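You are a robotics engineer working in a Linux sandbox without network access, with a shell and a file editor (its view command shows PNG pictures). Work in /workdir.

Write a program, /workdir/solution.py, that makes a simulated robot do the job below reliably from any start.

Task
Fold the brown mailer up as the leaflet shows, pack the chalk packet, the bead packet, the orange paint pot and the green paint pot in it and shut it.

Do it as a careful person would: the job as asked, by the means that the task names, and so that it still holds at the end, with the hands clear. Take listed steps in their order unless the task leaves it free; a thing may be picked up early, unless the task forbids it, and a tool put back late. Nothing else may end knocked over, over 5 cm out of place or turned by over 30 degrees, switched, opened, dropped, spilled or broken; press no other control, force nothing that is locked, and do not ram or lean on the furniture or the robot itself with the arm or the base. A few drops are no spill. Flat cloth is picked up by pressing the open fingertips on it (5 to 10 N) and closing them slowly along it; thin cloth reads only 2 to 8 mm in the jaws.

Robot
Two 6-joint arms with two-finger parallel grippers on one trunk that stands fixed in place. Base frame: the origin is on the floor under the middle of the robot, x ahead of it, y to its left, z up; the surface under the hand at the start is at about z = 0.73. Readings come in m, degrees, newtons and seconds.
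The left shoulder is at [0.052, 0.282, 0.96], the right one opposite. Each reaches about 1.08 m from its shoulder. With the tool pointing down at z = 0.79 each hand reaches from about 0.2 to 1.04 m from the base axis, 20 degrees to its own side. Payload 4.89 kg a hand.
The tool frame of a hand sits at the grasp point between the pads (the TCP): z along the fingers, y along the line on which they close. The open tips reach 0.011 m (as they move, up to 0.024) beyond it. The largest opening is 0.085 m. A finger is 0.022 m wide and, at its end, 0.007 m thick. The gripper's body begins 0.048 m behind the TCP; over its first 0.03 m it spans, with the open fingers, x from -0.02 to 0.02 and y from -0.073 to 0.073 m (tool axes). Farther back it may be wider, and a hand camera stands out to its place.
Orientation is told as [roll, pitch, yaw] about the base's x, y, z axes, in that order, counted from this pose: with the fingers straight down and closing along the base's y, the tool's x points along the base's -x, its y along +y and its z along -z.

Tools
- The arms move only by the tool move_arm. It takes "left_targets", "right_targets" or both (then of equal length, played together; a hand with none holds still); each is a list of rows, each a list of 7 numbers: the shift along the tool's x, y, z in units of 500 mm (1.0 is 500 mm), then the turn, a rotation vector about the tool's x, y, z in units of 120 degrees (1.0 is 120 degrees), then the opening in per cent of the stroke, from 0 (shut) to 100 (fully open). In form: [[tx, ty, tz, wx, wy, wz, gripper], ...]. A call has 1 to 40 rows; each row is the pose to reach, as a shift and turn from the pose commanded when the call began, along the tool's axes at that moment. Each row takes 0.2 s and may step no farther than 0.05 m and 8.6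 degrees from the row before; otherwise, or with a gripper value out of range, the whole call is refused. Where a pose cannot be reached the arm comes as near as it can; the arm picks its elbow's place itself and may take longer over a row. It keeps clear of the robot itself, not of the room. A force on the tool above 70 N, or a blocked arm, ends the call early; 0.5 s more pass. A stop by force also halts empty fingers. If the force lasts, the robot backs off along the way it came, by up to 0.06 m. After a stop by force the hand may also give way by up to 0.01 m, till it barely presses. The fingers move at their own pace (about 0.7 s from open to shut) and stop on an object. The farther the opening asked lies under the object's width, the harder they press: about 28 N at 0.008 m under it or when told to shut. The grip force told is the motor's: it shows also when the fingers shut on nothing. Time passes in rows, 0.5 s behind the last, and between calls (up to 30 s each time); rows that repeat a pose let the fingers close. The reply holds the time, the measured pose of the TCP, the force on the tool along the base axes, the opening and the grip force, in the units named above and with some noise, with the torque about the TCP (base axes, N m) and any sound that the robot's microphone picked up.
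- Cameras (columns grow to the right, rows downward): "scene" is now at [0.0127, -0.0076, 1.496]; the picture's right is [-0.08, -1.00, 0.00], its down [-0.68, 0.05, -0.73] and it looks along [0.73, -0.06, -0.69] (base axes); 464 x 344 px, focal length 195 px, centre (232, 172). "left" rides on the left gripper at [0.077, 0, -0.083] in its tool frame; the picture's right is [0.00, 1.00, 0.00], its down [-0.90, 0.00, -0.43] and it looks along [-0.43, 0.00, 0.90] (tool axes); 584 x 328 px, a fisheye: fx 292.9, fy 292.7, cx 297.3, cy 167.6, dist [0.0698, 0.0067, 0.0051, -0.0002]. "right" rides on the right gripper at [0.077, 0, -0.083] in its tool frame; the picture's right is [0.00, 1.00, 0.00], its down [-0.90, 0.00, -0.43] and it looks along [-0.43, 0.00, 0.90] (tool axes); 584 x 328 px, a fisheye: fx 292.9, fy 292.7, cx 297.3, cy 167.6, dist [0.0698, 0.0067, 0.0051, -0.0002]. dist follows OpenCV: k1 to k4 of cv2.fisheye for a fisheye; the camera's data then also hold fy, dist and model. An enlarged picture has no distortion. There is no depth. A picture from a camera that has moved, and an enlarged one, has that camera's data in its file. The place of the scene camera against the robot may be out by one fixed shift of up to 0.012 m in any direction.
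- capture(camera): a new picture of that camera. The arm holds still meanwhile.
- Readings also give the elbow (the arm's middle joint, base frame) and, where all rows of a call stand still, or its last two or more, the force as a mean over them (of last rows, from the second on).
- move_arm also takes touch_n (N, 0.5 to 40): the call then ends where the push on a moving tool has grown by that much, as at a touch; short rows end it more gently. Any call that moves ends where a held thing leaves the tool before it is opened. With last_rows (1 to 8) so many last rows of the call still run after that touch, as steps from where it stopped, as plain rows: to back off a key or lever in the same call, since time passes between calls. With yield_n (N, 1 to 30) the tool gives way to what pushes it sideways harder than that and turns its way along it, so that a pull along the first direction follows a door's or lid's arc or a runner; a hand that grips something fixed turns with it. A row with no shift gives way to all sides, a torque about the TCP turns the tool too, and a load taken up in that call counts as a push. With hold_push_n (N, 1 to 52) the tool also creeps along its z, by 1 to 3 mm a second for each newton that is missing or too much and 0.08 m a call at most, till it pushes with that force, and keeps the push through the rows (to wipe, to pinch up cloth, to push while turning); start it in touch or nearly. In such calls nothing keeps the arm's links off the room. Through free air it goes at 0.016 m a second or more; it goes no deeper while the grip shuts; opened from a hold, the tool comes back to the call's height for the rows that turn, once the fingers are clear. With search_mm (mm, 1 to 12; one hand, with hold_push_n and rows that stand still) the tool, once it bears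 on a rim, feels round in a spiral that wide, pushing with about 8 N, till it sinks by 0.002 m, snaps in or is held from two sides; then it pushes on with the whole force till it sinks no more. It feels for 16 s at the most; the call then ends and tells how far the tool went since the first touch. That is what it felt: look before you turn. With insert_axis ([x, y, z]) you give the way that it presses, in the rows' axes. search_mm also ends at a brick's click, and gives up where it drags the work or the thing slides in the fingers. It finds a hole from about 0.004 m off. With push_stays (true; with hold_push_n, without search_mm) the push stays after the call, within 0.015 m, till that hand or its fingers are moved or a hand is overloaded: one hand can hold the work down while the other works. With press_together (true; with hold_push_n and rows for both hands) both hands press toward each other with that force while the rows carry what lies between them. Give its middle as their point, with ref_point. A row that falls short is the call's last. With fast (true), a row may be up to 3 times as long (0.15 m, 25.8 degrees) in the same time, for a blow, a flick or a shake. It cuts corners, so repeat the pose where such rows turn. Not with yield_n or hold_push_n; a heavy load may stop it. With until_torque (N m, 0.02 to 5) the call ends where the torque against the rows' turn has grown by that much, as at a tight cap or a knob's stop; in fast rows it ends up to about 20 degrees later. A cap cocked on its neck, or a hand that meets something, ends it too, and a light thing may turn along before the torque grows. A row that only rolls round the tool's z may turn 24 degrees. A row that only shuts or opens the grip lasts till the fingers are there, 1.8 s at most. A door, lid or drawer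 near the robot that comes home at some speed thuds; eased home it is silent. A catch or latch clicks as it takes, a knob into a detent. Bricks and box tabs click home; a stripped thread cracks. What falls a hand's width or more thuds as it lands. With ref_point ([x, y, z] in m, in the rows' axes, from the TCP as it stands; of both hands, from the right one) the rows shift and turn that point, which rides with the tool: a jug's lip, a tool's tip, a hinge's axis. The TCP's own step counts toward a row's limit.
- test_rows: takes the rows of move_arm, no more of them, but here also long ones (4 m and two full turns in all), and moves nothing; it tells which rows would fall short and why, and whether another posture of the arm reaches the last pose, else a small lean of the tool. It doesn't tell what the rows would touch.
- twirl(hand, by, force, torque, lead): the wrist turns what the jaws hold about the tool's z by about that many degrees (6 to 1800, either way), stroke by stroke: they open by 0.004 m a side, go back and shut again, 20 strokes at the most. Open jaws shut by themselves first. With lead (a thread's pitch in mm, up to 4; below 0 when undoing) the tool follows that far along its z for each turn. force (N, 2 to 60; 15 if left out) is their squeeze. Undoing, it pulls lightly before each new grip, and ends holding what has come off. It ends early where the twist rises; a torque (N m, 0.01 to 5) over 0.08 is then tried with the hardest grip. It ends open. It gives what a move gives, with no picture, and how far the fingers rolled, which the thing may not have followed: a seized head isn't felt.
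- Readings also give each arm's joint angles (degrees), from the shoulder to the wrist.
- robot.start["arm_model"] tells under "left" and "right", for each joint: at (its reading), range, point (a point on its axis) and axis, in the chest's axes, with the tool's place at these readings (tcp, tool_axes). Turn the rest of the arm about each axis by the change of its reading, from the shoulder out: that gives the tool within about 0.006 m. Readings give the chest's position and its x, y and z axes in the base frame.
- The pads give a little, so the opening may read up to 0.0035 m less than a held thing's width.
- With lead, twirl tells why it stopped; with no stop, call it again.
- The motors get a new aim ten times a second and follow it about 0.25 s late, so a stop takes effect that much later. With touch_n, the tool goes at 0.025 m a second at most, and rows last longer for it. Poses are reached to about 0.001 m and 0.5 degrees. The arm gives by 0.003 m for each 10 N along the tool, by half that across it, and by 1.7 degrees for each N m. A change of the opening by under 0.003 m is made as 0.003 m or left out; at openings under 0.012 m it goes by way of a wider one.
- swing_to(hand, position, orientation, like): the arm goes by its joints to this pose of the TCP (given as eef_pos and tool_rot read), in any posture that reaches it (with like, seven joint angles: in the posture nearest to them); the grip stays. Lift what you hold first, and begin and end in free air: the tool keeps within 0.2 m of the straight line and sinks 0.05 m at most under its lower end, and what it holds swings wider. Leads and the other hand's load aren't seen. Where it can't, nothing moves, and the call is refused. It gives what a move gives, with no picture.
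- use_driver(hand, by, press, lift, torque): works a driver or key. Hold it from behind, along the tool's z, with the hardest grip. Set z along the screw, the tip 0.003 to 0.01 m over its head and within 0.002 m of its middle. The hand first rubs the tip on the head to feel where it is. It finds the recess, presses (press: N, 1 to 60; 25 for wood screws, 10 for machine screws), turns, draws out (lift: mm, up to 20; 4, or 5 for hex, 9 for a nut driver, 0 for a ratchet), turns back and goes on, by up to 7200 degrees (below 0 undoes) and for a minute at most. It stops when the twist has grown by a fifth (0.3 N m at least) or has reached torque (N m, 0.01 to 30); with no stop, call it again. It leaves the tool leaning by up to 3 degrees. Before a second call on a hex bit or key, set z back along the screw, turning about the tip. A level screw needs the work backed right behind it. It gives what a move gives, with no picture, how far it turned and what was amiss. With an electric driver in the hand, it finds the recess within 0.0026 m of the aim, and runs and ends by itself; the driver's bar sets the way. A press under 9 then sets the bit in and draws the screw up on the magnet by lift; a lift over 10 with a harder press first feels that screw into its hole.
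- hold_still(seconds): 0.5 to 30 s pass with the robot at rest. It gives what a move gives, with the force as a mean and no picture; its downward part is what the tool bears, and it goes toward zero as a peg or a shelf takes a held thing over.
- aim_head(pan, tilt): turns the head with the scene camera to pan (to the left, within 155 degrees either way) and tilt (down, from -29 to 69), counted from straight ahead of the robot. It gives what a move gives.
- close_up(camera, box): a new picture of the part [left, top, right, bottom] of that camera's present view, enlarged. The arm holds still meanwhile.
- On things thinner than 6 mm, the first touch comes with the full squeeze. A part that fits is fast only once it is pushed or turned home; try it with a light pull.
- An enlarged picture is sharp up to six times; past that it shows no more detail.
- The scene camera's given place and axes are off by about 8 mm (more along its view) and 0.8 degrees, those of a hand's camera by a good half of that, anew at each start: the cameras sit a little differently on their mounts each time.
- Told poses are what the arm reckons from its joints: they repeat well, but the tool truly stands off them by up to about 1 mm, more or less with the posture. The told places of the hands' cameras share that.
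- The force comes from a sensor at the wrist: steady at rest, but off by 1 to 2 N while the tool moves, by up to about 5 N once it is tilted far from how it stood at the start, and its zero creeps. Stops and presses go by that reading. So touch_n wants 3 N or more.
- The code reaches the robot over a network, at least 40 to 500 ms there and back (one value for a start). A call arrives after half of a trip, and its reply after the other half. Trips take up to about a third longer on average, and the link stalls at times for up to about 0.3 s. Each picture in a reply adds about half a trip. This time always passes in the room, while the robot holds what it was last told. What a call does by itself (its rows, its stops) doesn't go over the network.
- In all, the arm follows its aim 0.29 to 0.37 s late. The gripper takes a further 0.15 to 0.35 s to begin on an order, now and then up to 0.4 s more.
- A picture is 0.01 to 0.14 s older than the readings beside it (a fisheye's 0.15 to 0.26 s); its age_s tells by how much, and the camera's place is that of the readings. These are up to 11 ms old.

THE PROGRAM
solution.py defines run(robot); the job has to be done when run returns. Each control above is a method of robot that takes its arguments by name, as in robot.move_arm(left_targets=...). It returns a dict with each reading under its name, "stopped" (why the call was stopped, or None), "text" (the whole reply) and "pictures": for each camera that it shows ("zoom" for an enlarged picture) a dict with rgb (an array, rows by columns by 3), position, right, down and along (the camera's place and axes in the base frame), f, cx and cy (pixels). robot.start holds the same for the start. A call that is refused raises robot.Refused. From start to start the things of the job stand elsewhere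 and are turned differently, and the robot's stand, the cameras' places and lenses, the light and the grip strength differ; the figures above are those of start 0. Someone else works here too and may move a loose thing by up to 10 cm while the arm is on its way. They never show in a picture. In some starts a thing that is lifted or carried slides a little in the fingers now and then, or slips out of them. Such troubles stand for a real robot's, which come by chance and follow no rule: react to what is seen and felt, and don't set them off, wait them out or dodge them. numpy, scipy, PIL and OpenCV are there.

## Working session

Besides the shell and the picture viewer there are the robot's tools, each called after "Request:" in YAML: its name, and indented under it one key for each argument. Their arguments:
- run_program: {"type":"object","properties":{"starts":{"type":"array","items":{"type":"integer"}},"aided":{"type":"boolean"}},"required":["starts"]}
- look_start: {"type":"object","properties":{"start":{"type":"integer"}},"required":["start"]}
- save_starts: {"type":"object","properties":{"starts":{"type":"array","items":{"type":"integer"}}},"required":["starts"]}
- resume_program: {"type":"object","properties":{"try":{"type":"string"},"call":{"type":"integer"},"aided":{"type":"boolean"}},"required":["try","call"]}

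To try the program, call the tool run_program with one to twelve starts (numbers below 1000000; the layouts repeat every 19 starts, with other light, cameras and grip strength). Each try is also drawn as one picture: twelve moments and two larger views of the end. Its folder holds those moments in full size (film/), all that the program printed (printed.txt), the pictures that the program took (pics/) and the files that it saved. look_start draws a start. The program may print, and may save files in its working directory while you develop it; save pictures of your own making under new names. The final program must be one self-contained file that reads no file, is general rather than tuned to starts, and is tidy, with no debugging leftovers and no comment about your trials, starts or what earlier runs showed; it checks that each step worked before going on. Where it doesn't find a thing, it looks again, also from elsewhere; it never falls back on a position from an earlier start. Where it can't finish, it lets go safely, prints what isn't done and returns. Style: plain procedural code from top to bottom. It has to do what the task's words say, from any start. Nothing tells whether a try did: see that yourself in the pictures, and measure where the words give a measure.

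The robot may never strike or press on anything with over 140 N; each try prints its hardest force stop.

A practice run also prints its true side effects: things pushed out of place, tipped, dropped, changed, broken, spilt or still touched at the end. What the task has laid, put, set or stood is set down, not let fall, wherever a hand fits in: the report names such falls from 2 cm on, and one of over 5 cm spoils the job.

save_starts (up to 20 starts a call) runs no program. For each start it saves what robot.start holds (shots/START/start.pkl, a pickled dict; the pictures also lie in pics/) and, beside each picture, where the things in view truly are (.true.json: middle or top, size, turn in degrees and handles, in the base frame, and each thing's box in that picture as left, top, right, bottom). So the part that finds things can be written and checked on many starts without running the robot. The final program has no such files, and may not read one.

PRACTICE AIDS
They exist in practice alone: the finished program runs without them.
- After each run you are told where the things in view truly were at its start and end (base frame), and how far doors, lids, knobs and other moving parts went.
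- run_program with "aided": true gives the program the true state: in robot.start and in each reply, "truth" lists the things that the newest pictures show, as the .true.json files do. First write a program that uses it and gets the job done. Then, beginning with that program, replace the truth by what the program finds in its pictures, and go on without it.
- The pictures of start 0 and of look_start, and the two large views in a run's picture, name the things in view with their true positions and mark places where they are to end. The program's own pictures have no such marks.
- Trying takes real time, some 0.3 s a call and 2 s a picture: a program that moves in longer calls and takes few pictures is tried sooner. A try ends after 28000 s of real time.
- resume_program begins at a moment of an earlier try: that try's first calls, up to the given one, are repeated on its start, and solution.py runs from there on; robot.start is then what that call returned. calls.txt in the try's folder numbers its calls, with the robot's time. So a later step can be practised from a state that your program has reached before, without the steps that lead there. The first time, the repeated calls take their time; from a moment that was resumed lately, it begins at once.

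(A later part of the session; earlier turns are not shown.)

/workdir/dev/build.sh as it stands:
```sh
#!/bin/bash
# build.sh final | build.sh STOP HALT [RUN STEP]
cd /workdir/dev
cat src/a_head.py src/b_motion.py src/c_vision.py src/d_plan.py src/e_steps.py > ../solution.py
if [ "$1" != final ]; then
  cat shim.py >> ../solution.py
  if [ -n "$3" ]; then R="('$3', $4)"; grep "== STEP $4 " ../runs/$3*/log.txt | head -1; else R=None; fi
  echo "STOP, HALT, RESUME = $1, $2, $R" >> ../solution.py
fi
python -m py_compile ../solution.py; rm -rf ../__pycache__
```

View /tmp/o.png

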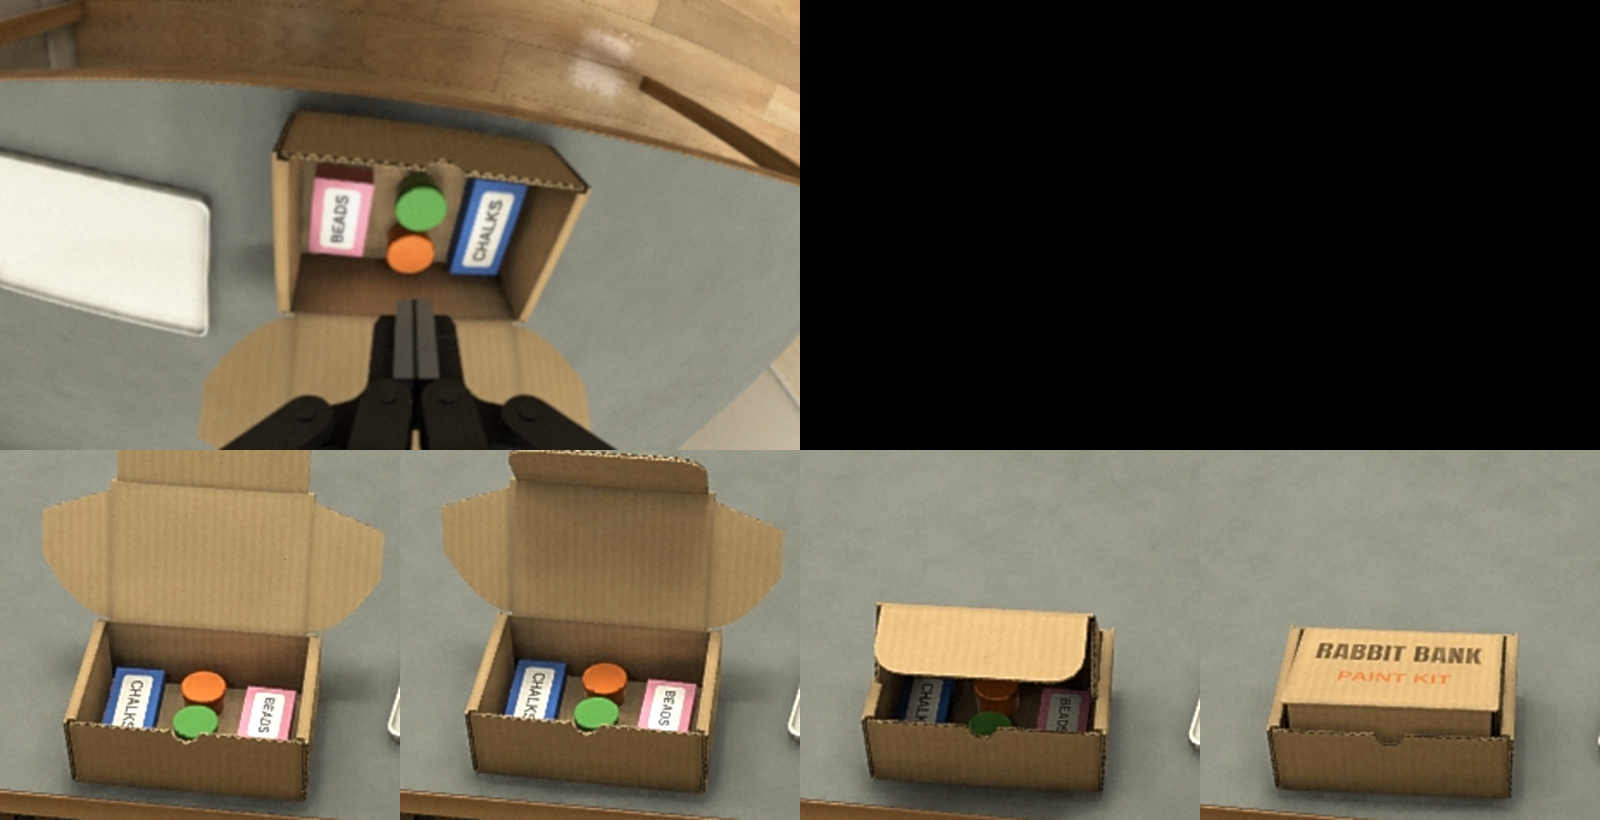

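```bash
cd /workdir/runs; for d in 058_* 054_*; do echo -n "$d "; awk '/== STEP .* shut the lid/{n++} n==1' $d/log.txt | grep "shut_lid" | sed -n '3,7p' | sed -E 's/.*\| L\([^)]*\) w[0-9.]+ F\(([^)]*)\) \| R.*F\(([^)]*)\)(.*)/L\1/; s/.*\| R.*F\(([^)]*)\).*/R\1/' | tr '\n' ' '; echo; done; sed -n '/== STEP 17/,$p' 058_start65/log.txt | cut -c1-170
```

```text
058_start46 R-3,-0,2 L3,0,1 L5,-0,4 L4,-2,5 L4,-0,4 
058_start56 R-3,1,1 L3,-0,1 L2,-1,4 L5,0,4 L1,-1,3 
058_start57 R-4,1,1 L2,1,2 L4,-1,4 L4,1,5 L4,-2,5 
058_start58 R-5,1,0 L3,-0,1 L3,-1,4 L3,-0,3 L1,1,3 
058_start59 R-4,-0,2 L3,-1,2 L3,1,4 L3,0,6 L3,-0,6 
058_start61 R-3,-1,1 L3,0,2 L4,-0,5 L5,0,5 L4,-0,6 
058_start62 R-4,1,1 L3,0,2 L4,0,4 L4,-1,4 L2,1,4 
058_start63 R-4,0,1 L4,-0,2 L4,-0,4 L4,-1,4 L1,-0,4 
058_start64 R-4,1,0 L3,0,1 L3,0,4 L4,1,4 L-0,1,2 
058_start65 R-3,1,1 L3,0,1 L4,-0,4 L3,-0,6 L4,0,6 
058_start66 R-4,0,1 L3,-0,2 L4,-1,4 L2,1,3 L1,-0,3 
058_start67 R-3,-0,1 L3,-1,2 L3,-0,3 L5,-0,4 L2,-1,3 
054_start38 R-3,1,0 L3,0,2 L3,-0,5 L4,0,5 L1,-0,3 
054_start41 R-3,-1,1 L2,1,1 L3,-0,5 L4,1,5 L3,0,6 
054_start43 
054_start45 R-3,1,1 L3,0,1 L3,-0,4 L4,-0,3 L1,0,2 
054_start46 R-4,-1,0 L3,0,1 L4,0,3 L1,-0,4 L1,0,3 
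054_start47 R-3,-1,0 L4,-0,2 L3,-1,5 L4,-1,5 L3,-2,5 
054_start49 R-4,1,1 L3,-2,2 L3,-1,4 L4,-0,4 L3,0,5 
054_start52 R-4,-1,0 L4,-0,2 L4,0,4 L3,-1,4 L1,-0,4 
054_start54 R-4,0,0 L4,-0,2 L5,0,3 L3,-1,5 L2,1,3 
054_start55 R-4,1,1 L3,-0,1 L4,-0,4 L2,-1,3 L-1,-0,2 
054_start56 
054_start60 R-4,-0,1 L4,-1,3 L4,-0,4 L4,-0,4 L-0,-1,4 
== STEP 17 fold the wings in n=337 t=811 @-1.4,-1.4,-0.4
338 816s approach:338<fold_wings:1338 | L(88,135,178.0) w41.2 F(-2,-0,-2) | R(89,-134,178.7) w42.0 F(0,1,-0) @-1.4,-1.4,-0.4  
339 817s fold_wings:1340 | L(80,117,137.0) w40.8 F(1,1,1) | R(81,-117,136.1) w42.0 F(1,-0,0)   
340 819s fold_wings:1341 | L(71,117,139.2) w2.8 F(0,-2,-0) | R(71,-117,138.8) w2.8 F(0,2,0) Lid=-11 @-0.4,-1.4,-0.4  
341 828s fold_wings:1344 | L(-21,78,91.0) w2.8 F(-0,-2,2) | R(-21,-79,91.8) w3.2 F(-2,-3,5) chalk=[ 8. 57. 13.]t0 bead =[  8. -54.  14.]t0 green=[-13.   2.  15.]t0 rw=91 
342 830s set_opening:345<fold_wings:1346 | L(-21,79,91.1) w14.8 F(0,-2,2) lw=88 @0.6,-0.4,-0.4  
343 831s fold_wings:1348 | L(-58,79,104.6) w14.8 F(1,-1,2) Lid=44 @-0.4,-0.4,-0.4  
344 835s approach:338<fold_wings:1349 | L(27,10,118.5) w0.0 F(1,0,0)   
345 836s fold_wings:1351 | L(24,10,114.5) w0.0 F(0,-0,0) orang=[32.  1. 15.]t0   
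346 839s set_opening:345<fold_wings:1352 | R(-21,-79,91.0) w14.8 F(-3,-3,2) Lid=42 rw=88   
347 840s fold_wings:1354 | R(-58,-78,105.0) w14.8 F(-2,-3,3) @-1.4,-0.4,-0.4  
348 841s fold_wings:1355 | R(-108,-108,125.1) w0.0 F(-2,-3,2)   
== STEP 18 shut the lid n=348 t=841 @-1.4,-0.4,-0.4
349 842s shut_lid:1363 | L(21,10,111.8) w0.0 F(2,-0,3) chalk=[ 3. 57. 13.]t0 bead =[  4. -53.  14.]t0 green=[-17.   3.  15.]t0 Lid=44 @-4.4,-0.4,-0.4  
350 847s approach:338<shut_lid:1364 | R(-75,-0,147.7) w0.0 F(-2,-3,3) orang=[27.  1. 15.]t0 @-6.4,-0.4,-0.4  
351 850s shut_lid:1366 | R(-38,0,95.2) w0.0 F(-3,1,1) chalk=[ 9. 57. 13.]t0 bead =[  9. -55.  14.]t0 orang=[34.  2. 15.]t0 green=[-12.   3.  15.]t0 tk=122 Lid=48 @1.6,0.6
352 852s shut_lid:1368 | L(17,10,107.2) w0.0 F(3,0,1) | R(-41,0,87.8) w0.0 F(-2,0,-1) Lid=53   
353 853s shut_lid:1368 | L(13,10,103.2) w0.0 F(4,-0,4) | R(-44,0,81.6) w0.0 F(-3,0,-2) tk=120 Lid=57 @0.6,0.6,0.6  
354 855s shut_lid:1368 | L(10,10,98.0) w0.0 F(3,-0,6) | R(-48,-0,77.9) w0.0 F(-3,1,-2) tk=115 Lid=62   
355 856s shut_lid:1368 | L(7,10,90.9) w0.0 F(4,0,6) | R(-53,0,75.0) w0.0 F(-2,0,-2) tk=109 Lid=69   
356 858s shut_lid:1370 | R(-92,-1,69.7) w0.0 F(1,1,-1) tk=104   
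357 859s shut_lid:1372 | L(4,10,83.8) w0.0 F(2,-0,4) Lid=75 tk=101 @-0.4,0.6,0.6  
358 860s shut_lid:1372 | L(3,10,79.0) w0.0 F(-1,-0,3) Lid=80 tk=99   
359 862s shut_lid:1372 | L(2,10,74.2) w0.0 F(1,-0,3) Lid=84 tk=95   
360 863s shut_lid:1372 | L(2,10,70.0) w0.0 F(0,-1,4) Lid=87 tk=92 LT=79   
361 864s shut_lid:1372 | L(1,10,66.5) w0.0 F(0,0,5) Lid=91 tk=89   
362 866s shut_lid:1372 | L(1,10,66.1) w0.0 F(-1,0,10)   
363 867s shut_lid:1372 | L(2,10,65.7) w0.0 F(-2,1,15)   
364 869s shut_lid:1376 | L(1,10,150.0) w0.0 F(0,0,-1)   
365 874s park:353<shut_lid:1378 | L(-309,372,266.8) w0.0 F(2,0,2) | R(-346,-486,266.3) w0.0 F(3,2,-3)   
   LOOK 366 moved 4.0 share 0.94 box 763,152,1.1 err @-1.7,-1.6,-0.1 F=93/90 B=91/91 Lid=90/91 tk=90/89
367 879s approach:338<shut_lid:1381 | L(-9,135,215.0) w0.0 F(-1,-0,-1) @-1.7,-1.6,-0.1  
   FINAL lid 86.38519873885535 0.656
369 883s park:353<shut_lid:1383 | L(-306,375,264.1) w0.0 F(3,-0,2)   
END F=90 lfe=90 rfe=90 tk=89 Lid=91 B=91 rbe=90 lbe=90 RI=100 RT=79 RO=90 LI=99 LT=79 LO=90 rw=88 lw=88
```

```bash
cd /workdir/runs; for d in 058_* 054_* 053_*; do echo -n "$d "; python3 - $d <<'EOF'
import sys,re
t=open(sys.argv[1]+'/log.txt').read()
i=t.find('crease the tuck flap n=')
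if i<0: print(); sys.exit()
def last(t,k):
    m=re.findall(k+r' ?=\[([^\]]*)\]',t); return [round(float(x)) for x in m[-1].split()][:2]
errs=[float(x) for x in re.findall(r'@(-?[\d.]+),',t[t.find('fold the wings in n='):])]
j=t.find('shut_lid',t.find('shut the lid n=')); k=t.find('\n',t.find('shut_lid',t.find('\n',t.find('\n',j)+1)))
print('before',[last(t[:i],k) for k in('chalk','bead','orang','green')],'| x err min %.0f max %.0f'%(min(errs),max(errs)))
EOF
done
```

```text
058_start46 before [[11, 54], [13, -55], [36, -1], [-3, -1]] | x err min -4 max 6
058_start56 before [[12, 55], [12, -53], [37, 0], [-4, 0]] | x err min -3 max 8
058_start57 before [[11, 53], [10, -54], [34, -1], [-4, 0]] | x err min -6 max 3
058_start58 before [[11, 55], [11, -54], [35, 0], [-5, -1]] | x err min -3 max 9
058_start59 before [[11, 55], [13, -55], [36, 0], [-3, 0]] | x err min -5 max 3
058_start61 before [[12, 54], [10, -54], [34, 0], [-6, 0]] | x err min -6 max 4
058_start62 before [[12, 54], [12, -54], [35, 0], [-5, -1]] | x err min -3 max 9
058_start63 before [[9, 54], [9, -53], [34, 1], [-5, 1]] | x err min -4 max 6
058_start64 before [[11, 54], [12, -53], [35, 0], [-4, 0]] | x err min -2 max 8
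058_start65 before [[12, 55], [12, -54], [34, 1], [-5, 1]] | x err min -6 max 2
058_start66 before [[10, 54], [9, -54], [33, 0], [-7, 0]] | x err min -2 max 10
058_start67 before [[10, 53], [10, -55], [33, -1], [-6, -1]] | x err min -5 max 7
054_start38 before [[11, 55], [12, -55], [35, 0], [-5, 0]] | x err min -5 max 6
054_start41 before [[14, 56], [14, -55], [37, 0], [-1, 1]] | x err min -8 max 2
054_start43 
054_start45 before [[13, 55], [14, -54], [37, -1], [-4, 0]] | x err min -2 max 8
054_start46 before [[13, 53], [13, -55], [35, -1], [-4, 0]] | x err min -2 max 10
054_start47 before [[14, 54], [12, -55], [34, -1], [-5, -1]] | x err min -5 max 6
054_start49 before [[12, 54], [13, -54], [34, 0], [-4, -1]] | x err min -5 max 5
054_start52 before [[13, 53], [12, -54], [34, 0], [-3, 0]] | x err min -3 max 9
054_start54 before [[10, 54], [12, -54], [33, 0], [-5, 0]] | x err min -4 max 7
054_start55 before [[11, 55], [13, -55], [35, -1], [-4, 0]] | x err min -3 max 11
054_start56 
054_start60 before [[13, 55], [12, -54], [35, 0], [-5, 0]] | x err min -4 max 7
053_start20 before [[12, 55], [17, -53], [-2, 1], [36, 1]] | x err min -3 max 7
053_start21 before [[10, 54], [10, -56], [-5, 0], [33, -1]] | x err min -3 max 11
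053_start23 before [[14, 55], [13, -55], [-1, 0], [36, 0]] | x err min -2 max 8
053_start25 before [[10, 53], [11, -55], [-5, 0], [35, 0]] | x err min -1 max 6
053_start26 before [[16, 54], [15, -56], [0, -2], [38, -1]] | x err min -1 max 10
053_start27 before [[12, 54], [13, -56], [-4, -1], [35, 0]] | x err min -2 max 11
053_start28 before [[11, 54], [12, -54], [-3, -1], [35, 0]] | x err min -4 max 8
053_start29 before [[10, 54], [13, -54], [-5, 0], [33, 1]] | x err min -3 max 8
053_start30 before [[14, 55], [12, -54], [-4, 0], [34, 0]] | x err min -4 max 6
053_start31 before [[11, 55], [14, -55], [-3, 0], [36, 0]] | x err min -4 max 6
053_start32 before [[13, 53], [14, -54], [-4, 0], [35, 0]] | x err min -2 max 12
053_start34 before [[10, 54], [11, -54], [-5, 0], [34, 0]] | x err min -3 max 7
```

```bash
cd /workdir/dev; ./build.sh None False
```

```text
(no output)
```

Request:
run_program:
  starts: [103]
  aided: true

```text
start 103: the program ran to its end; ended at 870 s after 364 calls; force stops 0; side effects: none; picture: runs/060_start103/film.png
truly, at the start (base frame, m): brown mailer middle [0.844, 0.274, 0.731], turned 66.0 degrees; chalk packet middle [0.841, -0.173, 0.744], turned 171.0 degrees; brown mailer inside top [0.84, 0.276, 0.733], turned 66.0 degrees; bead packet middle [0.77, -0.161, 0.745], turned 171.0 degrees; orange paint pot middle [0.858, -0.067, 0.746], turned 171.0 degrees; green paint pot middle [0.787, -0.056, 0.746], turned 171.0 degrees; goods tray middle [0.811, -0.133, 0.736], turned 171.0 degrees; brown mailer tuck flap middle [0.599, 0.381, 0.731], turned to -0.0 degrees (shut 90.0, open 0.0); brown mailer lid middle [0.678, 0.347, 0.731], turned to -0.0 degrees (shut 90.0, open 0.0); brown mailer right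 lid wing middle [0.719, 0.442, 0.731], turned to 0.0 degrees (shut 90.0, open 0.0); brown mailer left lid wing middle [0.636, 0.252, 0.731], turned to 0.0 degrees (shut 90.0, open 0.0); brown mailer back wall middle [0.76, 0.311, 0.731], turned to -0.0 degrees (shut 90.0, open 0.0); brown mailer right back ear middle [0.807, 0.414, 0.731], turned to -0.0 degrees (shut 90.0, open 0.0); brown mailer left back ear middle [0.716, 0.206, 0.731], turned to 0.0 degrees (shut 90.0, open 0.0); brown mailer left inner wall middle [0.766, 0.096, 0.731], turned to 0.0 degrees (shut 90.0, open 0.0); brown mailer right outer wall middle [0.894, 0.387, 0.731], turned to -0.0 degrees (shut 90.0, open 0.0)
truly, at the end (base frame, m): 
truly, parts that move: brown mailer tuck flap turns from 90 (shut) to 0 (open) degrees: -0 at the start, -12.9 to 112.2 on the way, 88.2 at the end; brown mailer lid turns from 90 (shut) to 0 (open) degrees: -0 at the start, -52 to 91.4 on the way, 91.4 at the end; brown mailer right lid wing turns from 90 (shut) to 0 (open) degrees: 0 at the start, -0.1 to 92.1 on the way, 89.1 at the end; brown mailer left lid wing turns from 90 (shut) to 0 (open) degrees: 0 at the start, 0 to 91.6 on the way, 89.1 at the end; brown mailer back wall turns from 90 (shut) to 0 (open) degrees: -0 at the start, -0 to 158.6 on the way, 90.9 at the end; brown mailer right back ear turns from 90 (shut) to 0 (open) degrees: -0 at the start, -63.7 to 149.7 on the way, 89.5 at the end; brown mailer left back ear turns from 90 (shut) to 0 (open) degrees: 0 at the start, -63.7 to 146 on the way, 89.5 at the end; brown mailer left inner wall turns from 90 (shut) to 0 (open) degrees: 0 at the start, 0 to 126.5 on the way, 100.3 at the end
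The mailer is folded, packed and shut.
```

```bash
cd /workdir; ls runs | tail -40; ls runs/059_start101 runs/059_start101/pics | head -80
```

```text
053_start32
053_start34
054_start38
054_start41
054_start43
054_start45
054_start46
054_start47
054_start49
054_start52
054_start54
054_start55
054_start56
054_start60
055_start43
056_start43
057_start43
058_start46
058_start56
058_start57
058_start58
058_start59
058_start61
058_start62
058_start63
058_start64
058_start65
058_start66
058_start67
059_start101
059_start102
059_start103
059_start104
059_start105
059_start106
059_start107
059_start108
059_start109
059_start110
060_start103
runs/059_start101:
calls.txt
film
film.png
pics
printed.txt
solution.py

runs/059_start101/pics:
000_left.json
000_left.png
000_right.json
000_right.png
000_scene.json
000_scene.png
003_scene.json
003_scene.png
005_right.json
005_right.png
008_right.json
008_right.png
012_left.json
012_left.png
014_left.json
014_left.png
017_left.json
017_left.png
019_zoom.json
019_zoom.png
020_scene.json
020_scene.png
024_zoom.json
024_zoom.png
028_zoom.json
028_zoom.png
063_zoom.json
063_zoom.png
078_zoom.json
078_zoom.png
082_zoom.json
082_zoom.png
132_zoom.json
132_zoom.png
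142_zoom.json
142_zoom.png
175_zoom.json
175_zoom.png
177_zoom.json
177_zoom.png
181_zoom.json
181_zoom.png
226_zoom.json
226_zoom.png
228_zoom.json
228_zoom.png
232_zoom.json
232_zoom.png
275_zoom.json
275_zoom.png
277_zoom.json
277_zoom.png
279_right.json
279_right.png
283_right.json
283_right.png
285_zoom.json
285_zoom.png
296_right.json
296_right.png
298_zoom.json
298_zoom.png
300_right.json
300_right.png
304_right.json
304_right.png
306_zoom.json
306_zoom.png
317_right.json
317_right.png
319_zoom.json
```

```bash
cd /workdir/dev; cat src/e_steps.py
```

```text
# ---------------------------------------------------------------- folding

def fold_front():
    """The card springs back, so the wall is folded far past upright."""
    make_room('walls')
    pin('left', (25, 35), attitude(0, 40, 0), 24)
    start = on_wall(FRONT, 38, 22)
    approach(right=[overhead(start, 200), backed(start, 90), start])
    move(70, right=[on_wall(FRONT, angle) for angle in np.linspace(38, 125, 9)])
    move(20, hold=4, right=[on_wall(FRONT, angle) for angle in np.linspace(135, 174, 5)])
    check(force('right')[2] > 3, 'the front wall was not under the finger')
    back_off = [on_wall(FRONT, angle) for angle in np.linspace(174, 70, 10)]
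    move(90, right=back_off + [backed(on_wall(FRONT, 70, 10), 100)])
    S['box'].update({'front': 90, 'left front ear': -35, 'right front ear': -35})
    S['loose'].update({'front': 3, 'left front ear': 8, 'right front ear': 8})
    unpin()


def raise_back():
    """Swing the back wall up by the tuck flap, far enough for a finger to get under it."""
    def holding(angle):
        c, s = cos_sin(angle)
        return tip((59 + 174.5 * c, 0, 38 + 174.5 * s), attitude(90))

    make_room('walls')
    scoop('left', (297.5, 0), 0, 60.5, 90, ((-10, 0), attitude(180, 15, 180)))
    move(100, hold=1, left=[holding(angle) for angle in range(10, 101, 5)])
    check(width('left') > 1.5, 'the tuck flap slipped out of the fingers')
    move(100, left=[holding(angle) for angle in range(95, 54, -10)])
    set_opening('left', 60, 0.6)
    move(150, left=shifted(S['pose']['left'], frame()[0] @ (20, 0, 60)))
    S['box'].update(back=40, lid=2, tuck=9)
    S['loose'].update(back=8, lid=8)


def fold_back():
    make_room('walls')
    pin('right', (-10, 0), attitude(180, 15, 180), 22)
    R = attitude(0, 50, 0)
    approach(left=[overhead(S['pose']['left'], 250), tip((290, 0, 240), attitude(90)),
                   tip((290, 0, 120), attitude(45, 25, 0)), tip((250, 0, 42), R)])
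    move(200, left=tip((120, 0, 38), R))
    move(70, left=[on_wall(BACK, angle) for angle in np.linspace(50, 125, 8)])
    move(20, hold=0.4, left=[on_wall(BACK, angle) for angle in (135, 149)])
    check(np.linalg.norm(force('left')) > 2, 'the back wall was not under the finger')
    S['pinned'] = None
    move(80, right=[shifted((*measured('right'), 0), vec(0, 0, 8)), tip((-25, 0, 70), attitude(180, 25, 180)),
                    tip((-45, 0, 82), attitude(180, 35, 180))])
    move(150, right=[tip((x, 0, z), attitude(180, 42, 180)) for x, z in ((-105, 85), (-105, 20), (-95, 10))])
    move(30, right=tip((-70, 0, 10), attitude(180, 42, 180)))
    move(20, hold=5, left=[shifted(on_wall(BACK, angle), frame()[0] @ (-7, 0, 0)) for angle in (152, 164, 176)])
    move(80, left=[on_wall(BACK, angle) for angle in np.linspace(174, 75, 10)] + [tip((200, 0, 50), R)])
    move(left=[tip((270, 0, 60), R), tip((300, 0, 230), attitude(45, 20, 0))], right=backed(S['pose']['right'], 100))
    park('left', 'right')
    S['box'].update({'back': 90, 'lid': -23, 'tuck': 4, 'left back ear': -30, 'right back ear': -30})
    S['loose'].update({'back': 4, 'lid': 6, 'left back ear': 10, 'right back ear': 10})
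    look()


def fold_ear(side, end):
    hand = HAND[side]
    pin(OTHER[hand], *floor_pin(-side), 16)
    start = on_ear(side, end, 0, 45)
    approach(**{hand: [overhead(S['pose'][hand], 160), overhead(backed(start, 110), 160), backed(start, 110), start]})
    move(60, hold=4, **{hand: [on_ear(side, end, angle) for angle in np.linspace(0, 150, 11)]})
    move(100, **{hand: [on_ear(side, end, angle) for angle in np.linspace(150, 75, 6)] +
                 [on_ear(side, end, 75, 15), backed(on_ear(side, end, 75, 15), 110)]})


def fold_ears():
    make_room('right')
    for name, (side, end) in EARS.items():
        if S['box'][name] < 60:
            fold_ear(side, end)
            S['box'][name], S['loose'][name] = 85, 6
    unpin()
    park('left', 'right')
    view = look()
    left_out = [name for name in EARS if sticks_out(view, name)]
    S['box'].update({name: -30 if name in left_out else max(S['box'][name], 70) for name in EARS})
    check(not left_out, 'still out: ' + ', '.join(left_out))


def raise_side(side):
    """Swing a side wall up by its inner flap, so that it stays half raised."""
    def holding(angle):
        c, s = cos_sin(angle)
        return tip((0, side * (90.7 + 71 * c), height + 70 * s), attitude(180))

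    hand = HAND[side]
    make_room(hand)
    if S['pinned'] and S['pinned'][0] == hand:
        unpin()
    scoop(hand, (0, side * 226), 90 * side, 64.5, 180, floor_pin(-side), newtons=11)
    press(hand, 20)
    height = tip_height(hand)
    move(60, hold=0.8, **{hand: [holding(angle) for angle in np.linspace(10, 88, 9)]})
    check(width(hand) > 1.5, 'the side wall slipped out of the fingers')
    move(80, **{hand: [holding(angle) for angle in (80, 70, 60, 55)]})
    set_opening(hand, 51, 0.6)
    move(150, **{hand: shifted(S['pose'][hand], frame()[0] @ (0, side * 20, 60))})
    S['box'].update({hand + ' outer': 40, hand + ' top': 9, hand + ' inner': 21})


def roll_side(side):
    """Go astride the half raised wall and turn its inner flap over and down into the mailer."""
    hand = HAND[side]
    pin(OTHER[hand], *floor_pin(-side), 24)
    approach(**{hand: [overhead(S['pose'][hand], 170), forking(side, 235, 150, 25, 51),
                       forking(side, 215, 75, 50, 55)]})
    way = [(185, 75, 50, 55), (150, 95, 50, 55), (115, 107, 50, 55), (85, 108, 50, 55), (58, 99, 50, 55),
           (48, 72.5, 30, 52), (53, 48, 10, 41, -8, 6), (68, 32, 0, 25, -18, 13), (80, 23, 0, 15, -24, 18)]
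    move(60, hold=0.4, **{hand: [forking(side, *step) for step in way]})
    move(40, hold=1.2, **{hand: clasping(side, 6)})
    S['box'].update({hand + ' outer': 90, hand + ' top': 80, hand + ' inner': 100,
                     hand + ' front ear': 90, hand + ' back ear': 90})
    for end in ('front', 'back'):
        S['loose'].pop(f'{hand} {end} ear', None)
    check(7.5 < width(hand) < 13, 'the side wall is not doubled over')


def latch_side(side):
    """One hand keeps the double wall together; the other presses on its top till both tabs click home."""
    hand, other = HAND[side], HAND[-side]
    if not 7.5 < width(hand) < 13:
        above = clasping(side, 44, 100)
        approach(**{hand: [overhead(S['pose'][hand], 250), overhead(above, 250), above]})
        move(100, **{hand: clasping(side, 44)})
        set_opening(hand, 6, 1.2)
    unpin()
    approach(150, **{other: [shifted(on_wall_top(side, 115), frame()[0] @ (0, -105 * side, 0)),
                             on_wall_top(side, 90), on_wall_top(side, 78)]})
    clicks = S['clicks']
    for newtons in (30, 34, 38, 42):
        press(other, newtons)
        for opening in (9.4, 6, 9.4):
            if S['clicks'] < clicks + 2:
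                move(hold=1.6, **{hand: clasping(side, opening)})
        if S['clicks'] >= clicks + 2:
            break
    move(60, **{other: [on_wall_top(side, 90), shifted(on_wall_top(side, 115), frame()[0] @ (0, -125 * side, 0))]})
    set_opening(hand, 30)
    move(**{hand: backed(S['pose'][hand], 100)})
    park(hand, other)
    check(S['clicks'] >= clicks + 2, 'the tabs of the side wall did not click home')
    look()


# ---------------------------------------------------------------- packing

def find_goods(name):
    """Look for one of the goods with the scene camera, and then from above with the right hand's."""
    spots = [vec(np.polyval(S['edge'], y) + 210, y, TABLE) for y in (-230, 30, 280)]
    park('right')
    for spot in spots:
        seen = locate_goods(take('scene', spot, 280), name)
        if seen and seen['miss'] < 0.035:
            return seen
    sightings = []
    for spot in [to_base((12, -60, 0)), *spots]:
        seen = locate_goods(view_from_above('right', spot, 290), name)
        if seen and seen['miss'] < 0.045:
            return seen
        sightings += [seen] if seen else []
    check(sightings, f'the {name} is not to be seen')
    return min(sightings, key=lambda seen: seen['miss'])


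def gripping(foot, yaw, size, opening):
    """The hand on a thing whose underside's middle is at foot and whose length points to yaw."""
    R = attitude(yaw + 180, 12, yaw + 180)
    return foot + (0, 0, size[2] / 2) - R[:, 2] * tip_length(size[0]), R, opening


def grips_for(seen):
    """The ways to take a thing, the best first."""
    size, inside = seen['size'], in_mailer(seen)
    outward = S['box']['yaw'] if inside else azimuth(seen['foot'] - S['shoulders']['right'])
    turns = [wrap(2 * (seen['yaw'] - outward)) / 2] if size[1] else [0] if inside else [0, -30, 30, -60, 60]
    return [gripping(seen['foot'], outward + turned, size, size[0] + spare)
            for spare in ((16, 8) if inside else (24, 16, 8)) for turned in turns]


def footprint(seen):
    return goods_corners(seen['size'], *seen['foot'][:2], seen['yaw'], 0)[0]


def room_round(points, others):
    """How far a convex set of points is from the nearest of the other goods, as seen from above."""
    directions = np.array([heading(angle) for angle in range(0, 360, 2)]).T
    return min((((points @ directions).min(0) - (footprint(other) @ directions).max(0)).max() for other in others),
               default=np.inf)


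def fits_between(grip, others):
    position, R, opening = grip
    end = np.array([(x, opening / 2 + y, tip_length(opening)) for x in (-11, 11) for y in (0, 14)])
    return all(room_round(position + end * (1, side, 1) @ R.T, others) > 2 for side in (1, -1))


def drag(start, end):
    """Bear on a thing's top with shut fingers and draw it along."""
    R = attitude(180, 12, 180)
    approach(right=[overhead(S['pose']['right'], 170), tip((*start, 150), R), tip((*start, 58), R)])
    if move(touch=3, right=tip((*start, 14), R)):
        if S['pinned']:
            press('left', 18)
        press('right', 5)
        move(30, hold=0.2, right=shifted(S['pose']['right'], to_base((*end, 0)) - to_base((*start, 0))))
    move(150, right=backed(S['pose']['right'], 110))


def draw_apart(seen, others):
    """Draw a thing away from the other goods, but not off what it lies on."""
    def merit(shift):
        return room_round(footprint(seen) + shift, others) - clearance(footprint(seen) + 1.6 * shift).max()

    shift = max((20 * heading(angle) for angle in range(0, 360, 30)), key=merit)
    drag(to_box(seen['foot'])[:2], to_box(seen['foot'] + shift)[:2])


def holds_goods():
    return S['carried'] is not None and abs(width('right') - S['carried']['size'][0]) < 4


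def aim_at(name, seen):
    """Look at the thing from just above it; gives where it is and a grip that has room for the fingers."""
    for _ in range(6):
        above = backed(grips_for(seen)[0], 100)
        approach(right=[overhead(S['pose']['right'], 140), overhead(above, 140), above])
        view = take('right')
        before, seen = seen, locate_goods(view, name)
        check(seen, f'the {name} is no longer where it was seen')
        if np.linalg.norm((seen['foot'] - before['foot'])[:2]) < 15:
            others = list(filter(None, [locate_goods(view, other) for other in GOODS if other != name]))
            grips = [grip for grip in grips_for(seen) if fits_between(grip, others)]
            if grips or in_mailer(seen):
                return seen, grips[0] if grips else grips_for(seen)[-1]
            draw_apart(seen, others)
    check(False, f'there is no room to take the {name}')


def pick(name, seen):
    seen, grip = aim_at(name, seen)
    move(150, right=[backed(grip, 80), backed(grip, 30)])
    if move(touch=6, right=grip):
        move(30, right=backed(S['pose']['right'], 2))
    set_opening('right', seen['size'][0] - 8, 1.2)
    held = locate_goods(take('right'), name)
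    astray = abs((held['foot'] - seen['foot'])[:2] @ grip[1][:2, 0]) > 7 if held else 'packet' in name
    check(not astray or in_mailer(seen) or S['attempt'] >= ATTEMPTS - 2, f'the {name} is not held by its middle')
    S['carried'] = {**seen, 'pose': S['pose']['right']}
    check(holds_goods(), f'the {name} is not in the fingers')


def put_in(name):
    """A pot is set down in its place. A packet is set down near the middle and slid to its side."""
    size, (x, y) = S['carried']['size'], GOODS[name]['place']
    side = np.sign(y)

    def carrying(x, y, height):
        return gripping(to_base((x, y, height)), S['box']['yaw'], size, size[0] - 8)

    height = 95 if in_mailer(S['carried']) else 55
    approach(150, right=[shifted(S['pose']['right'], (0, 0, height)), carrying(0, -230, height)])
    check(holds_goods(), f'the {name} slipped out of the fingers')
    glance()
    approach(150, right=[carrying(x - 8, -160, 95), carrying(x - 8, 18 * side, 95), carrying(x - 4, 18 * side, 35)])
    check(holds_goods(), f'the {name} slipped out of the fingers')
    move(touch=4, right=carrying(x, 18 * side, CARD - 2.5))
    set_opening('right', size[0] + 6, 0.8)
    S['carried'] = None
    move(50, right=backed(S['pose']['right'], 35))
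    if side:
        R = attitude(180, 12, 180)
        approach(70, right=[opened(S['pose']['right'], 0), tip((x - 4, -18 * side, 40), R)])
        if not move(touch=4, right=tip((x, -18 * side, 9), R)):
            move(40, hold=0.2, right=[tip((x, y - side * (size[0] / 2 + 10), 9), R), tip((x, 10 * side, 12), R)])
    move(150, right=backed(S['pose']['right'], 90))


def make_room_round(seen):
    """If the open fingers would meet a wall, bear on the thing's top and draw it clear. Tells whether it did."""
    x, y, _ = to_box(seen['foot'])
    if in_mailer(seen) and (abs(y) > 14 or x < -20):
        start, end = np.clip((x, y), (-28, -48), (40, 48)), (np.clip(x, -5, 34), 0)
        if y < 25:
            pin('left', (-10, 79), attitude(90, 40, 90), 18, WALL + 5)
    elif not in_mailer(seen) and abs(x) < 110 and abs(y) < 160:
        start, end = (x, np.sign(y) * max(abs(y), 123) if abs(y) > 92 else y), (x, np.sign(y) * 185)
    else:
        return False
    drag(start, end)
    unpin()
    park('left', 'right')
    look()
    return True


def pack(name):
    """A thing that has fallen into the mailer is taken out and set down properly, if that can be done."""
    make_room('lid')
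    seen = find_goods(name)
    if in_mailer(seen) and (S['attempt'] >= ATTEMPTS - 2 or S['attempt'] and seen['miss'] > 0.09):
        return
    if make_room_round(seen):
        seen = find_goods(name)
    pick(name, seen)
    put_in(name)
    seen = locate_goods(view_from_above('right', to_base((12, 0, 0)), 200, -30), name)
    check(seen and in_mailer(seen), f'the {name} is not in the mailer')
    off = np.abs(to_box(seen['foot'])[:2] - GOODS[name]['place'])
    check((off < (12, 25)).all(), f'the {name} does not lie in its place')


# ---------------------------------------------------------------- shutting

def crease_tuck():
    park('right')
    look()
    make_room('lid')
    approach(left=tip((124, 0, 275), attitude(90), 68))
    move(100, left=tip((124, 0, 205), attitude(90), 68))
    move(40, hold=1.2, left=[holding_tuck(-25, 25, 25), holding_tuck(-25, 25)])
    check(1.5 < width('left') < 6, 'the tuck flap is not in the fingers')
    move(60, 30, hold=3, left=[holding_tuck(-25 - (angle - 25) / 15, angle) for angle in np.linspace(25, 100, 10)])
    move(60, 30, left=[holding_tuck(-20 - (angle - 55) / 4.5, angle) for angle in np.linspace(100, 55, 5)])
    set_opening('left', 34, 0.8)
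    move(left=backed(S['pose']['left'], 80))
    S['box']['tuck'], S['loose']['tuck'] = 50, 6
    park('left')
    look()


def fold_wings():
    """Both hands fold the wings in and, holding them, lower the lid till they are within the side walls."""
    def both(*angles):
        return {hand: holding_wing(side, *angles) for side, hand in HAND.items()}

    lid = S['box']['lid'] + S['box']['back'] - 90
    ready = both(lid, 0, 42, -10 - lid)
    approach(**{hand: [tip((0, side * 170, 290), attitude(90 * side), 42), backed(ready[hand], 45)]
                for side, hand in HAND.items()})
    move(80, **ready)
    move(16, hold=1, **both(-10, 0))
    check(all(1.5 < width(hand) < 6 for hand in SIDE), 'the wings are not in the fingers')
    way = [(-10, wing) for wing in range(15, 91, 15)] + [(lid, 92) for lid in range(-8, 47, 9)]
    move(50, 28, hold=0.4, **{hand: [both(*angles)[hand] for angles in way] for hand in SIDE})
    check(all(width(hand) > 1.5 for hand in SIDE), 'a wing slipped out of the fingers')
    set_opening('left', 15, 0.8)
    free = backed(S['pose']['left'], 40)
    move(100, left=free)
    approach(200, left=[opened(shifted(free, frame()[0] @ (0, 70, 30)), 0), tip((30, 130, 170), attitude(180, 20, 90)),
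                        on_lid(46, 40), on_lid(46, 6)])
    move(30, left=on_lid(46))
    set_opening('right', 15, 1.2)
    free = backed(S['pose']['right'], 40)
    move(100, right=free)
    move(150, right=opened(shifted(free, frame()[0] @ (-50, -30, 20)), 0))
    S['box'].update({'lid': 46, 'left wing': 88, 'right wing': 88})


def shut_lid():
    """The right hand bends the tuck flap in behind the front wall while the left one lowers the lid."""
    if np.linalg.norm(S['pose']['left'][0] - on_lid(46)[0]) > 30:
        approach(left=[tip((30, 130, 250), attitude(180, 20, 90)), on_lid(30, 40), on_lid(30, 6)])
    move(40, left=[on_lid(46), on_lid(51)])
    approach(150, right=[tip((-130, -70, 175), attitude(225, 55, 180)), on_tuck(50, 50, 45, 45),
                         on_tuck(50, 50, 45, 10)])
    move(40, hold=0.4, right=[on_tuck(50, angle, 45) for angle in np.linspace(50, 124, 10)])
    for lid, tuck, radius in ((56, 124, 42), (62, 123, 37), (68, 120, 30), (74, 114, 22)):
        move(30, hold=0.4, left=on_lid(lid), right=on_tuck(lid, tuck, radius))
        check(force('left')[2] < 14, 'the tuck flap has caught on the front wall')
    move(80, right=on_tuck(74, 114, 22, 40))
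    for lid in range(80, 106, 4):
        move(30, hold=0.4, left=on_lid(lid))
        if force('left')[2] > 12:
            break
    height = tip_height('left')
    move(100, left=on_lid(90, 80))
    check(height < WALL + 4.5, 'the lid does not go down')
    park('left', 'right')
    S['box'].update(lid=90, tuck=90)
    look()
    approach(left=tip((-10, 135, 215), attitude(90, 35, 90)))
    box, share = locate_mailer([take('left')], dict(lid=8, front=3))
    park('left')
    check(share > 0.6 and box['lid'] > 82, 'the lid does not stay shut')


# ---------------------------------------------------------------- the job

def let_go():
    """Put down what is held, open the fingers and take both hands away."""
    for hand in SIDE:
        adopt_measured(hand)
    if holds_goods():
        origin = S['carried']['pose']
        move(150, right=[overhead(S['pose']['right'], 130), overhead(origin, 130), backed(origin, 25)])
        move(touch=4, right=backed(origin, -2))
    S['carried'] = S['pinned'] = None
    low = [hand for hand in SIDE if tip_height(hand) < 250]
    for hand in low:
        if width(hand) > 1.5:
            set_opening(hand, min(width(hand) + 25, 85))
    move(100, **{hand: backed(S['pose'][hand], 100 * (hand in low)) for hand in SIDE})
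    park('left', 'right')


STEPS = [
    ('find the blank', survey),
    ('raise the front wall', make_room, 'walls'),
    ('fold the front wall', fold_front),
    ('raise the back wall', raise_back),
    ('fold the back wall', fold_back),
    ('fold the ears in', fold_ears),
    ('raise the right side wall', raise_side, RIGHT),
    ('turn the right side wall over', roll_side, RIGHT),
    ('latch the right side wall', latch_side, RIGHT),
    ('raise the left side wall', raise_side, LEFT),
    ('turn the left side wall over', roll_side, LEFT),
    ('latch the left side wall', latch_side, LEFT),
    ('pack the chalk packet', pack, 'chalk packet'),
    ('pack the bead packet', pack, 'bead packet'),
    ('pack the orange paint pot', pack, 'orange paint pot'),
    ('pack the green paint pot', pack, 'green paint pot'),
    ('crease the tuck flap', crease_tuck),
    ('fold the wings in', fold_wings),
    ('shut the lid', shut_lid)]


def begin(robot):
    S.update(robot=robot, reply=robot.start, clicks=0, pinned=None, carried=None, mounts={}, loose={},
             box=dict(x=750, y=150, yaw=0, front=0), zero={hand: vec(0, 0, 0) for hand in SIDE})
    S['pose'] = {hand: (*measured(hand), width(hand)) for hand in SIDE}
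    S['shoulders'] = {hand: 1000 * (vec(*robot.start['arm_model'][hand]['point'][0]) + robot.start['chest position'])
                      for hand in SIDE}


def succeeds(name, step, *arguments):
    try:
        step(*arguments)
    except Failed as failure:
        print(f'{name}: {failure}')
        return False
    return True


def run(robot):
    begin(robot)
    for number, (name, step, *arguments) in enumerate(STEPS):
        for attempt in range(ATTEMPTS):
            S['attempt'] = attempt
            ready = attempt == 0 or step is survey or succeeds('look again', look)
            if ready and succeeds(name, step, *arguments):
                break
            succeeds('let go', let_go)
        else:
            print('Not done:', ', '.join(name for name, *_ in STEPS[number:]))
            return
    print('The mailer is folded, packed and shut.')
```

```bash
cd /workdir; ls runs/059_start101/film; for r in runs/059_start1*; do echo $r; cat $r/printed.txt | tail -5; ls $r/pics | grep png | tail -3 | tr '\n' ' '; echo; done; python -c "
from PIL import Image
print(Image.open('runs/059_start101/film.png').size)"
```

```text
00_0s.png
01_26s.png
02_65s.png
03_94s.png
04_145s.png
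05_181s.png
06_262s.png
07_329s.png
08_467s.png
09_576s.png
10_749s.png
11_803s.png
runs/059_start101
The mailer is folded, packed and shut.
364_zoom.png 395_zoom.png 397_left.png 
runs/059_start102
The mailer is folded, packed and shut.
358_zoom.png 389_zoom.png 391_left.png 
runs/059_start103
shut the lid: the lid does not go down
shut the lid: the lid does not go down
shut the lid: the lid does not go down
shut the lid: the lid does not go down
Not done: shut the lid
449_zoom.png 466_zoom.png 483_zoom.png 
runs/059_start104
The mailer is folded, packed and shut.
348_zoom.png 379_zoom.png 381_left.png 
runs/059_start105
The mailer is folded, packed and shut.
351_zoom.png 382_zoom.png 384_left.png 
runs/059_start106
The mailer is folded, packed and shut.
362_zoom.png 392_zoom.png 395_left.png 
runs/059_start107
pack the green paint pot: the green paint pot is not held by its middle
The mailer is folded, packed and shut.
362_zoom.png 392_zoom.png 394_left.png 
runs/059_start108
The mailer is folded, packed and shut.
347_zoom.png 378_zoom.png 380_left.png 
runs/059_start109
The mailer is folded, packed and shut.
364_zoom.png 394_zoom.png 396_left.png 
runs/059_start110
The mailer is folded, packed and shut.
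354_zoom.png 384_zoom.png 387_left.png 
(1280, 1000)
```

View /workdir/runs/059_start103/film.png

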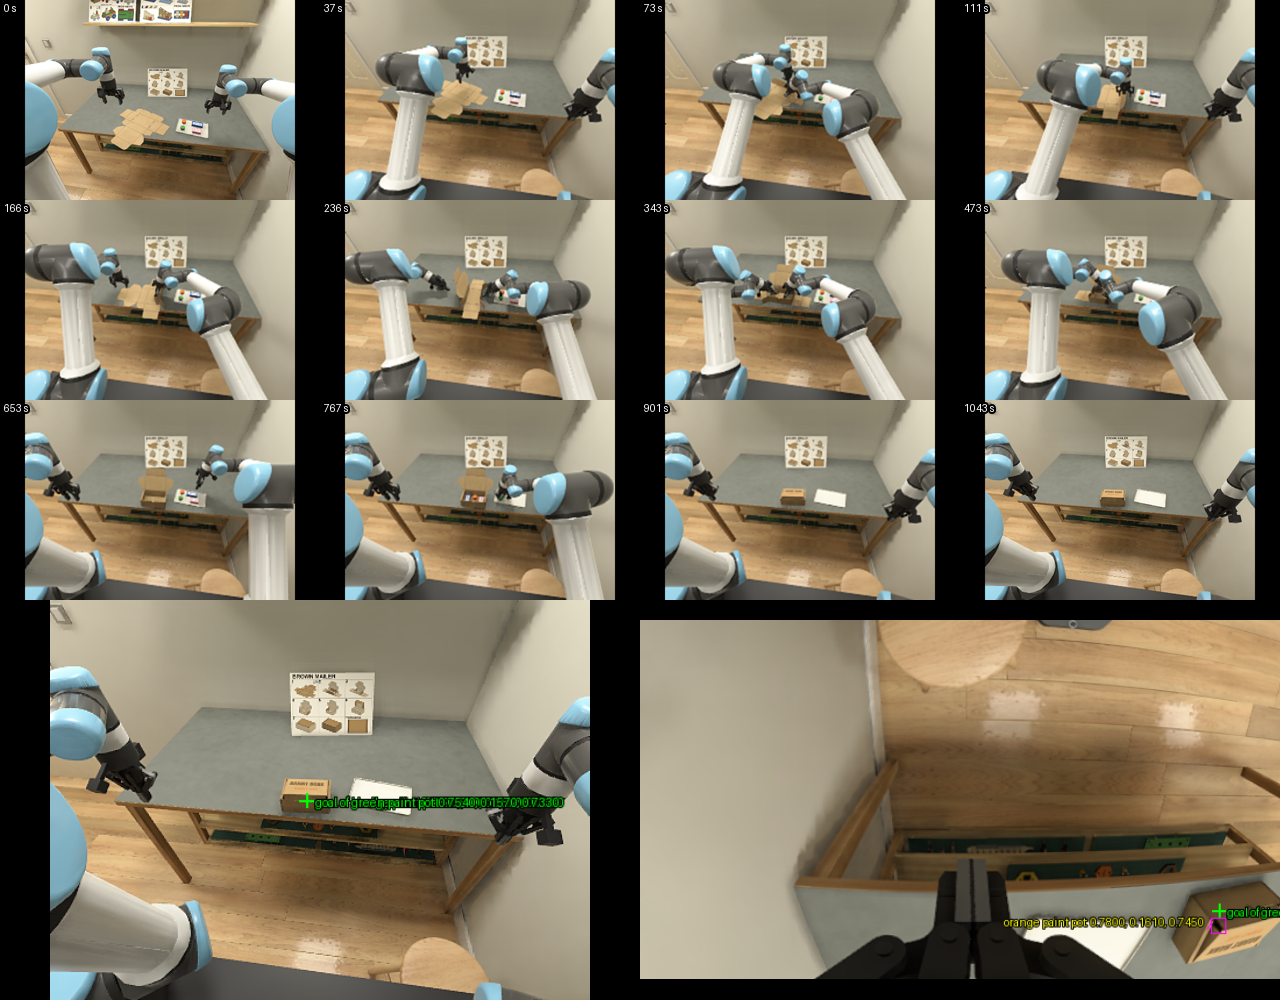

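```bash
cd /workdir; python - <<'E'
from PIL import Image, ImageDraw
import glob,os
rs=sorted(glob.glob('runs/059_start1*'))
W=Image.new('RGB',(5*380,2*(285+215)),'black')
for i,r in enumerate(rs):
    z=sorted(glob.glob(r+'/pics/*_zoom.png'))[-1]
    l=sorted(glob.glob(r+'/pics/*_left.png'))[-1]
    a=Image.open(z).convert('RGB'); print(a.size)
    w,h=a.size
    a=a.crop((w*0.2,h*0.25,w*0.8,h*0.85)).resize((380,285))
    b=Image.open(l).convert('RGB').resize((380,214))
    x,y=(i%5)*380,(i//5)*500
    W.paste(a,(x,y));W.paste(b,(x,y+285))
    ImageDraw.Draw(W).text((x+4,y+4),r[-3:],fill='red')
W.save('dev/ends059.png')
E
```

```text
(464, 344)
(464, 344)
(464, 344)
(464, 344)
(464, 344)
(464, 344)
(464, 344)
(464, 344)
(464, 344)
(464, 344)
```

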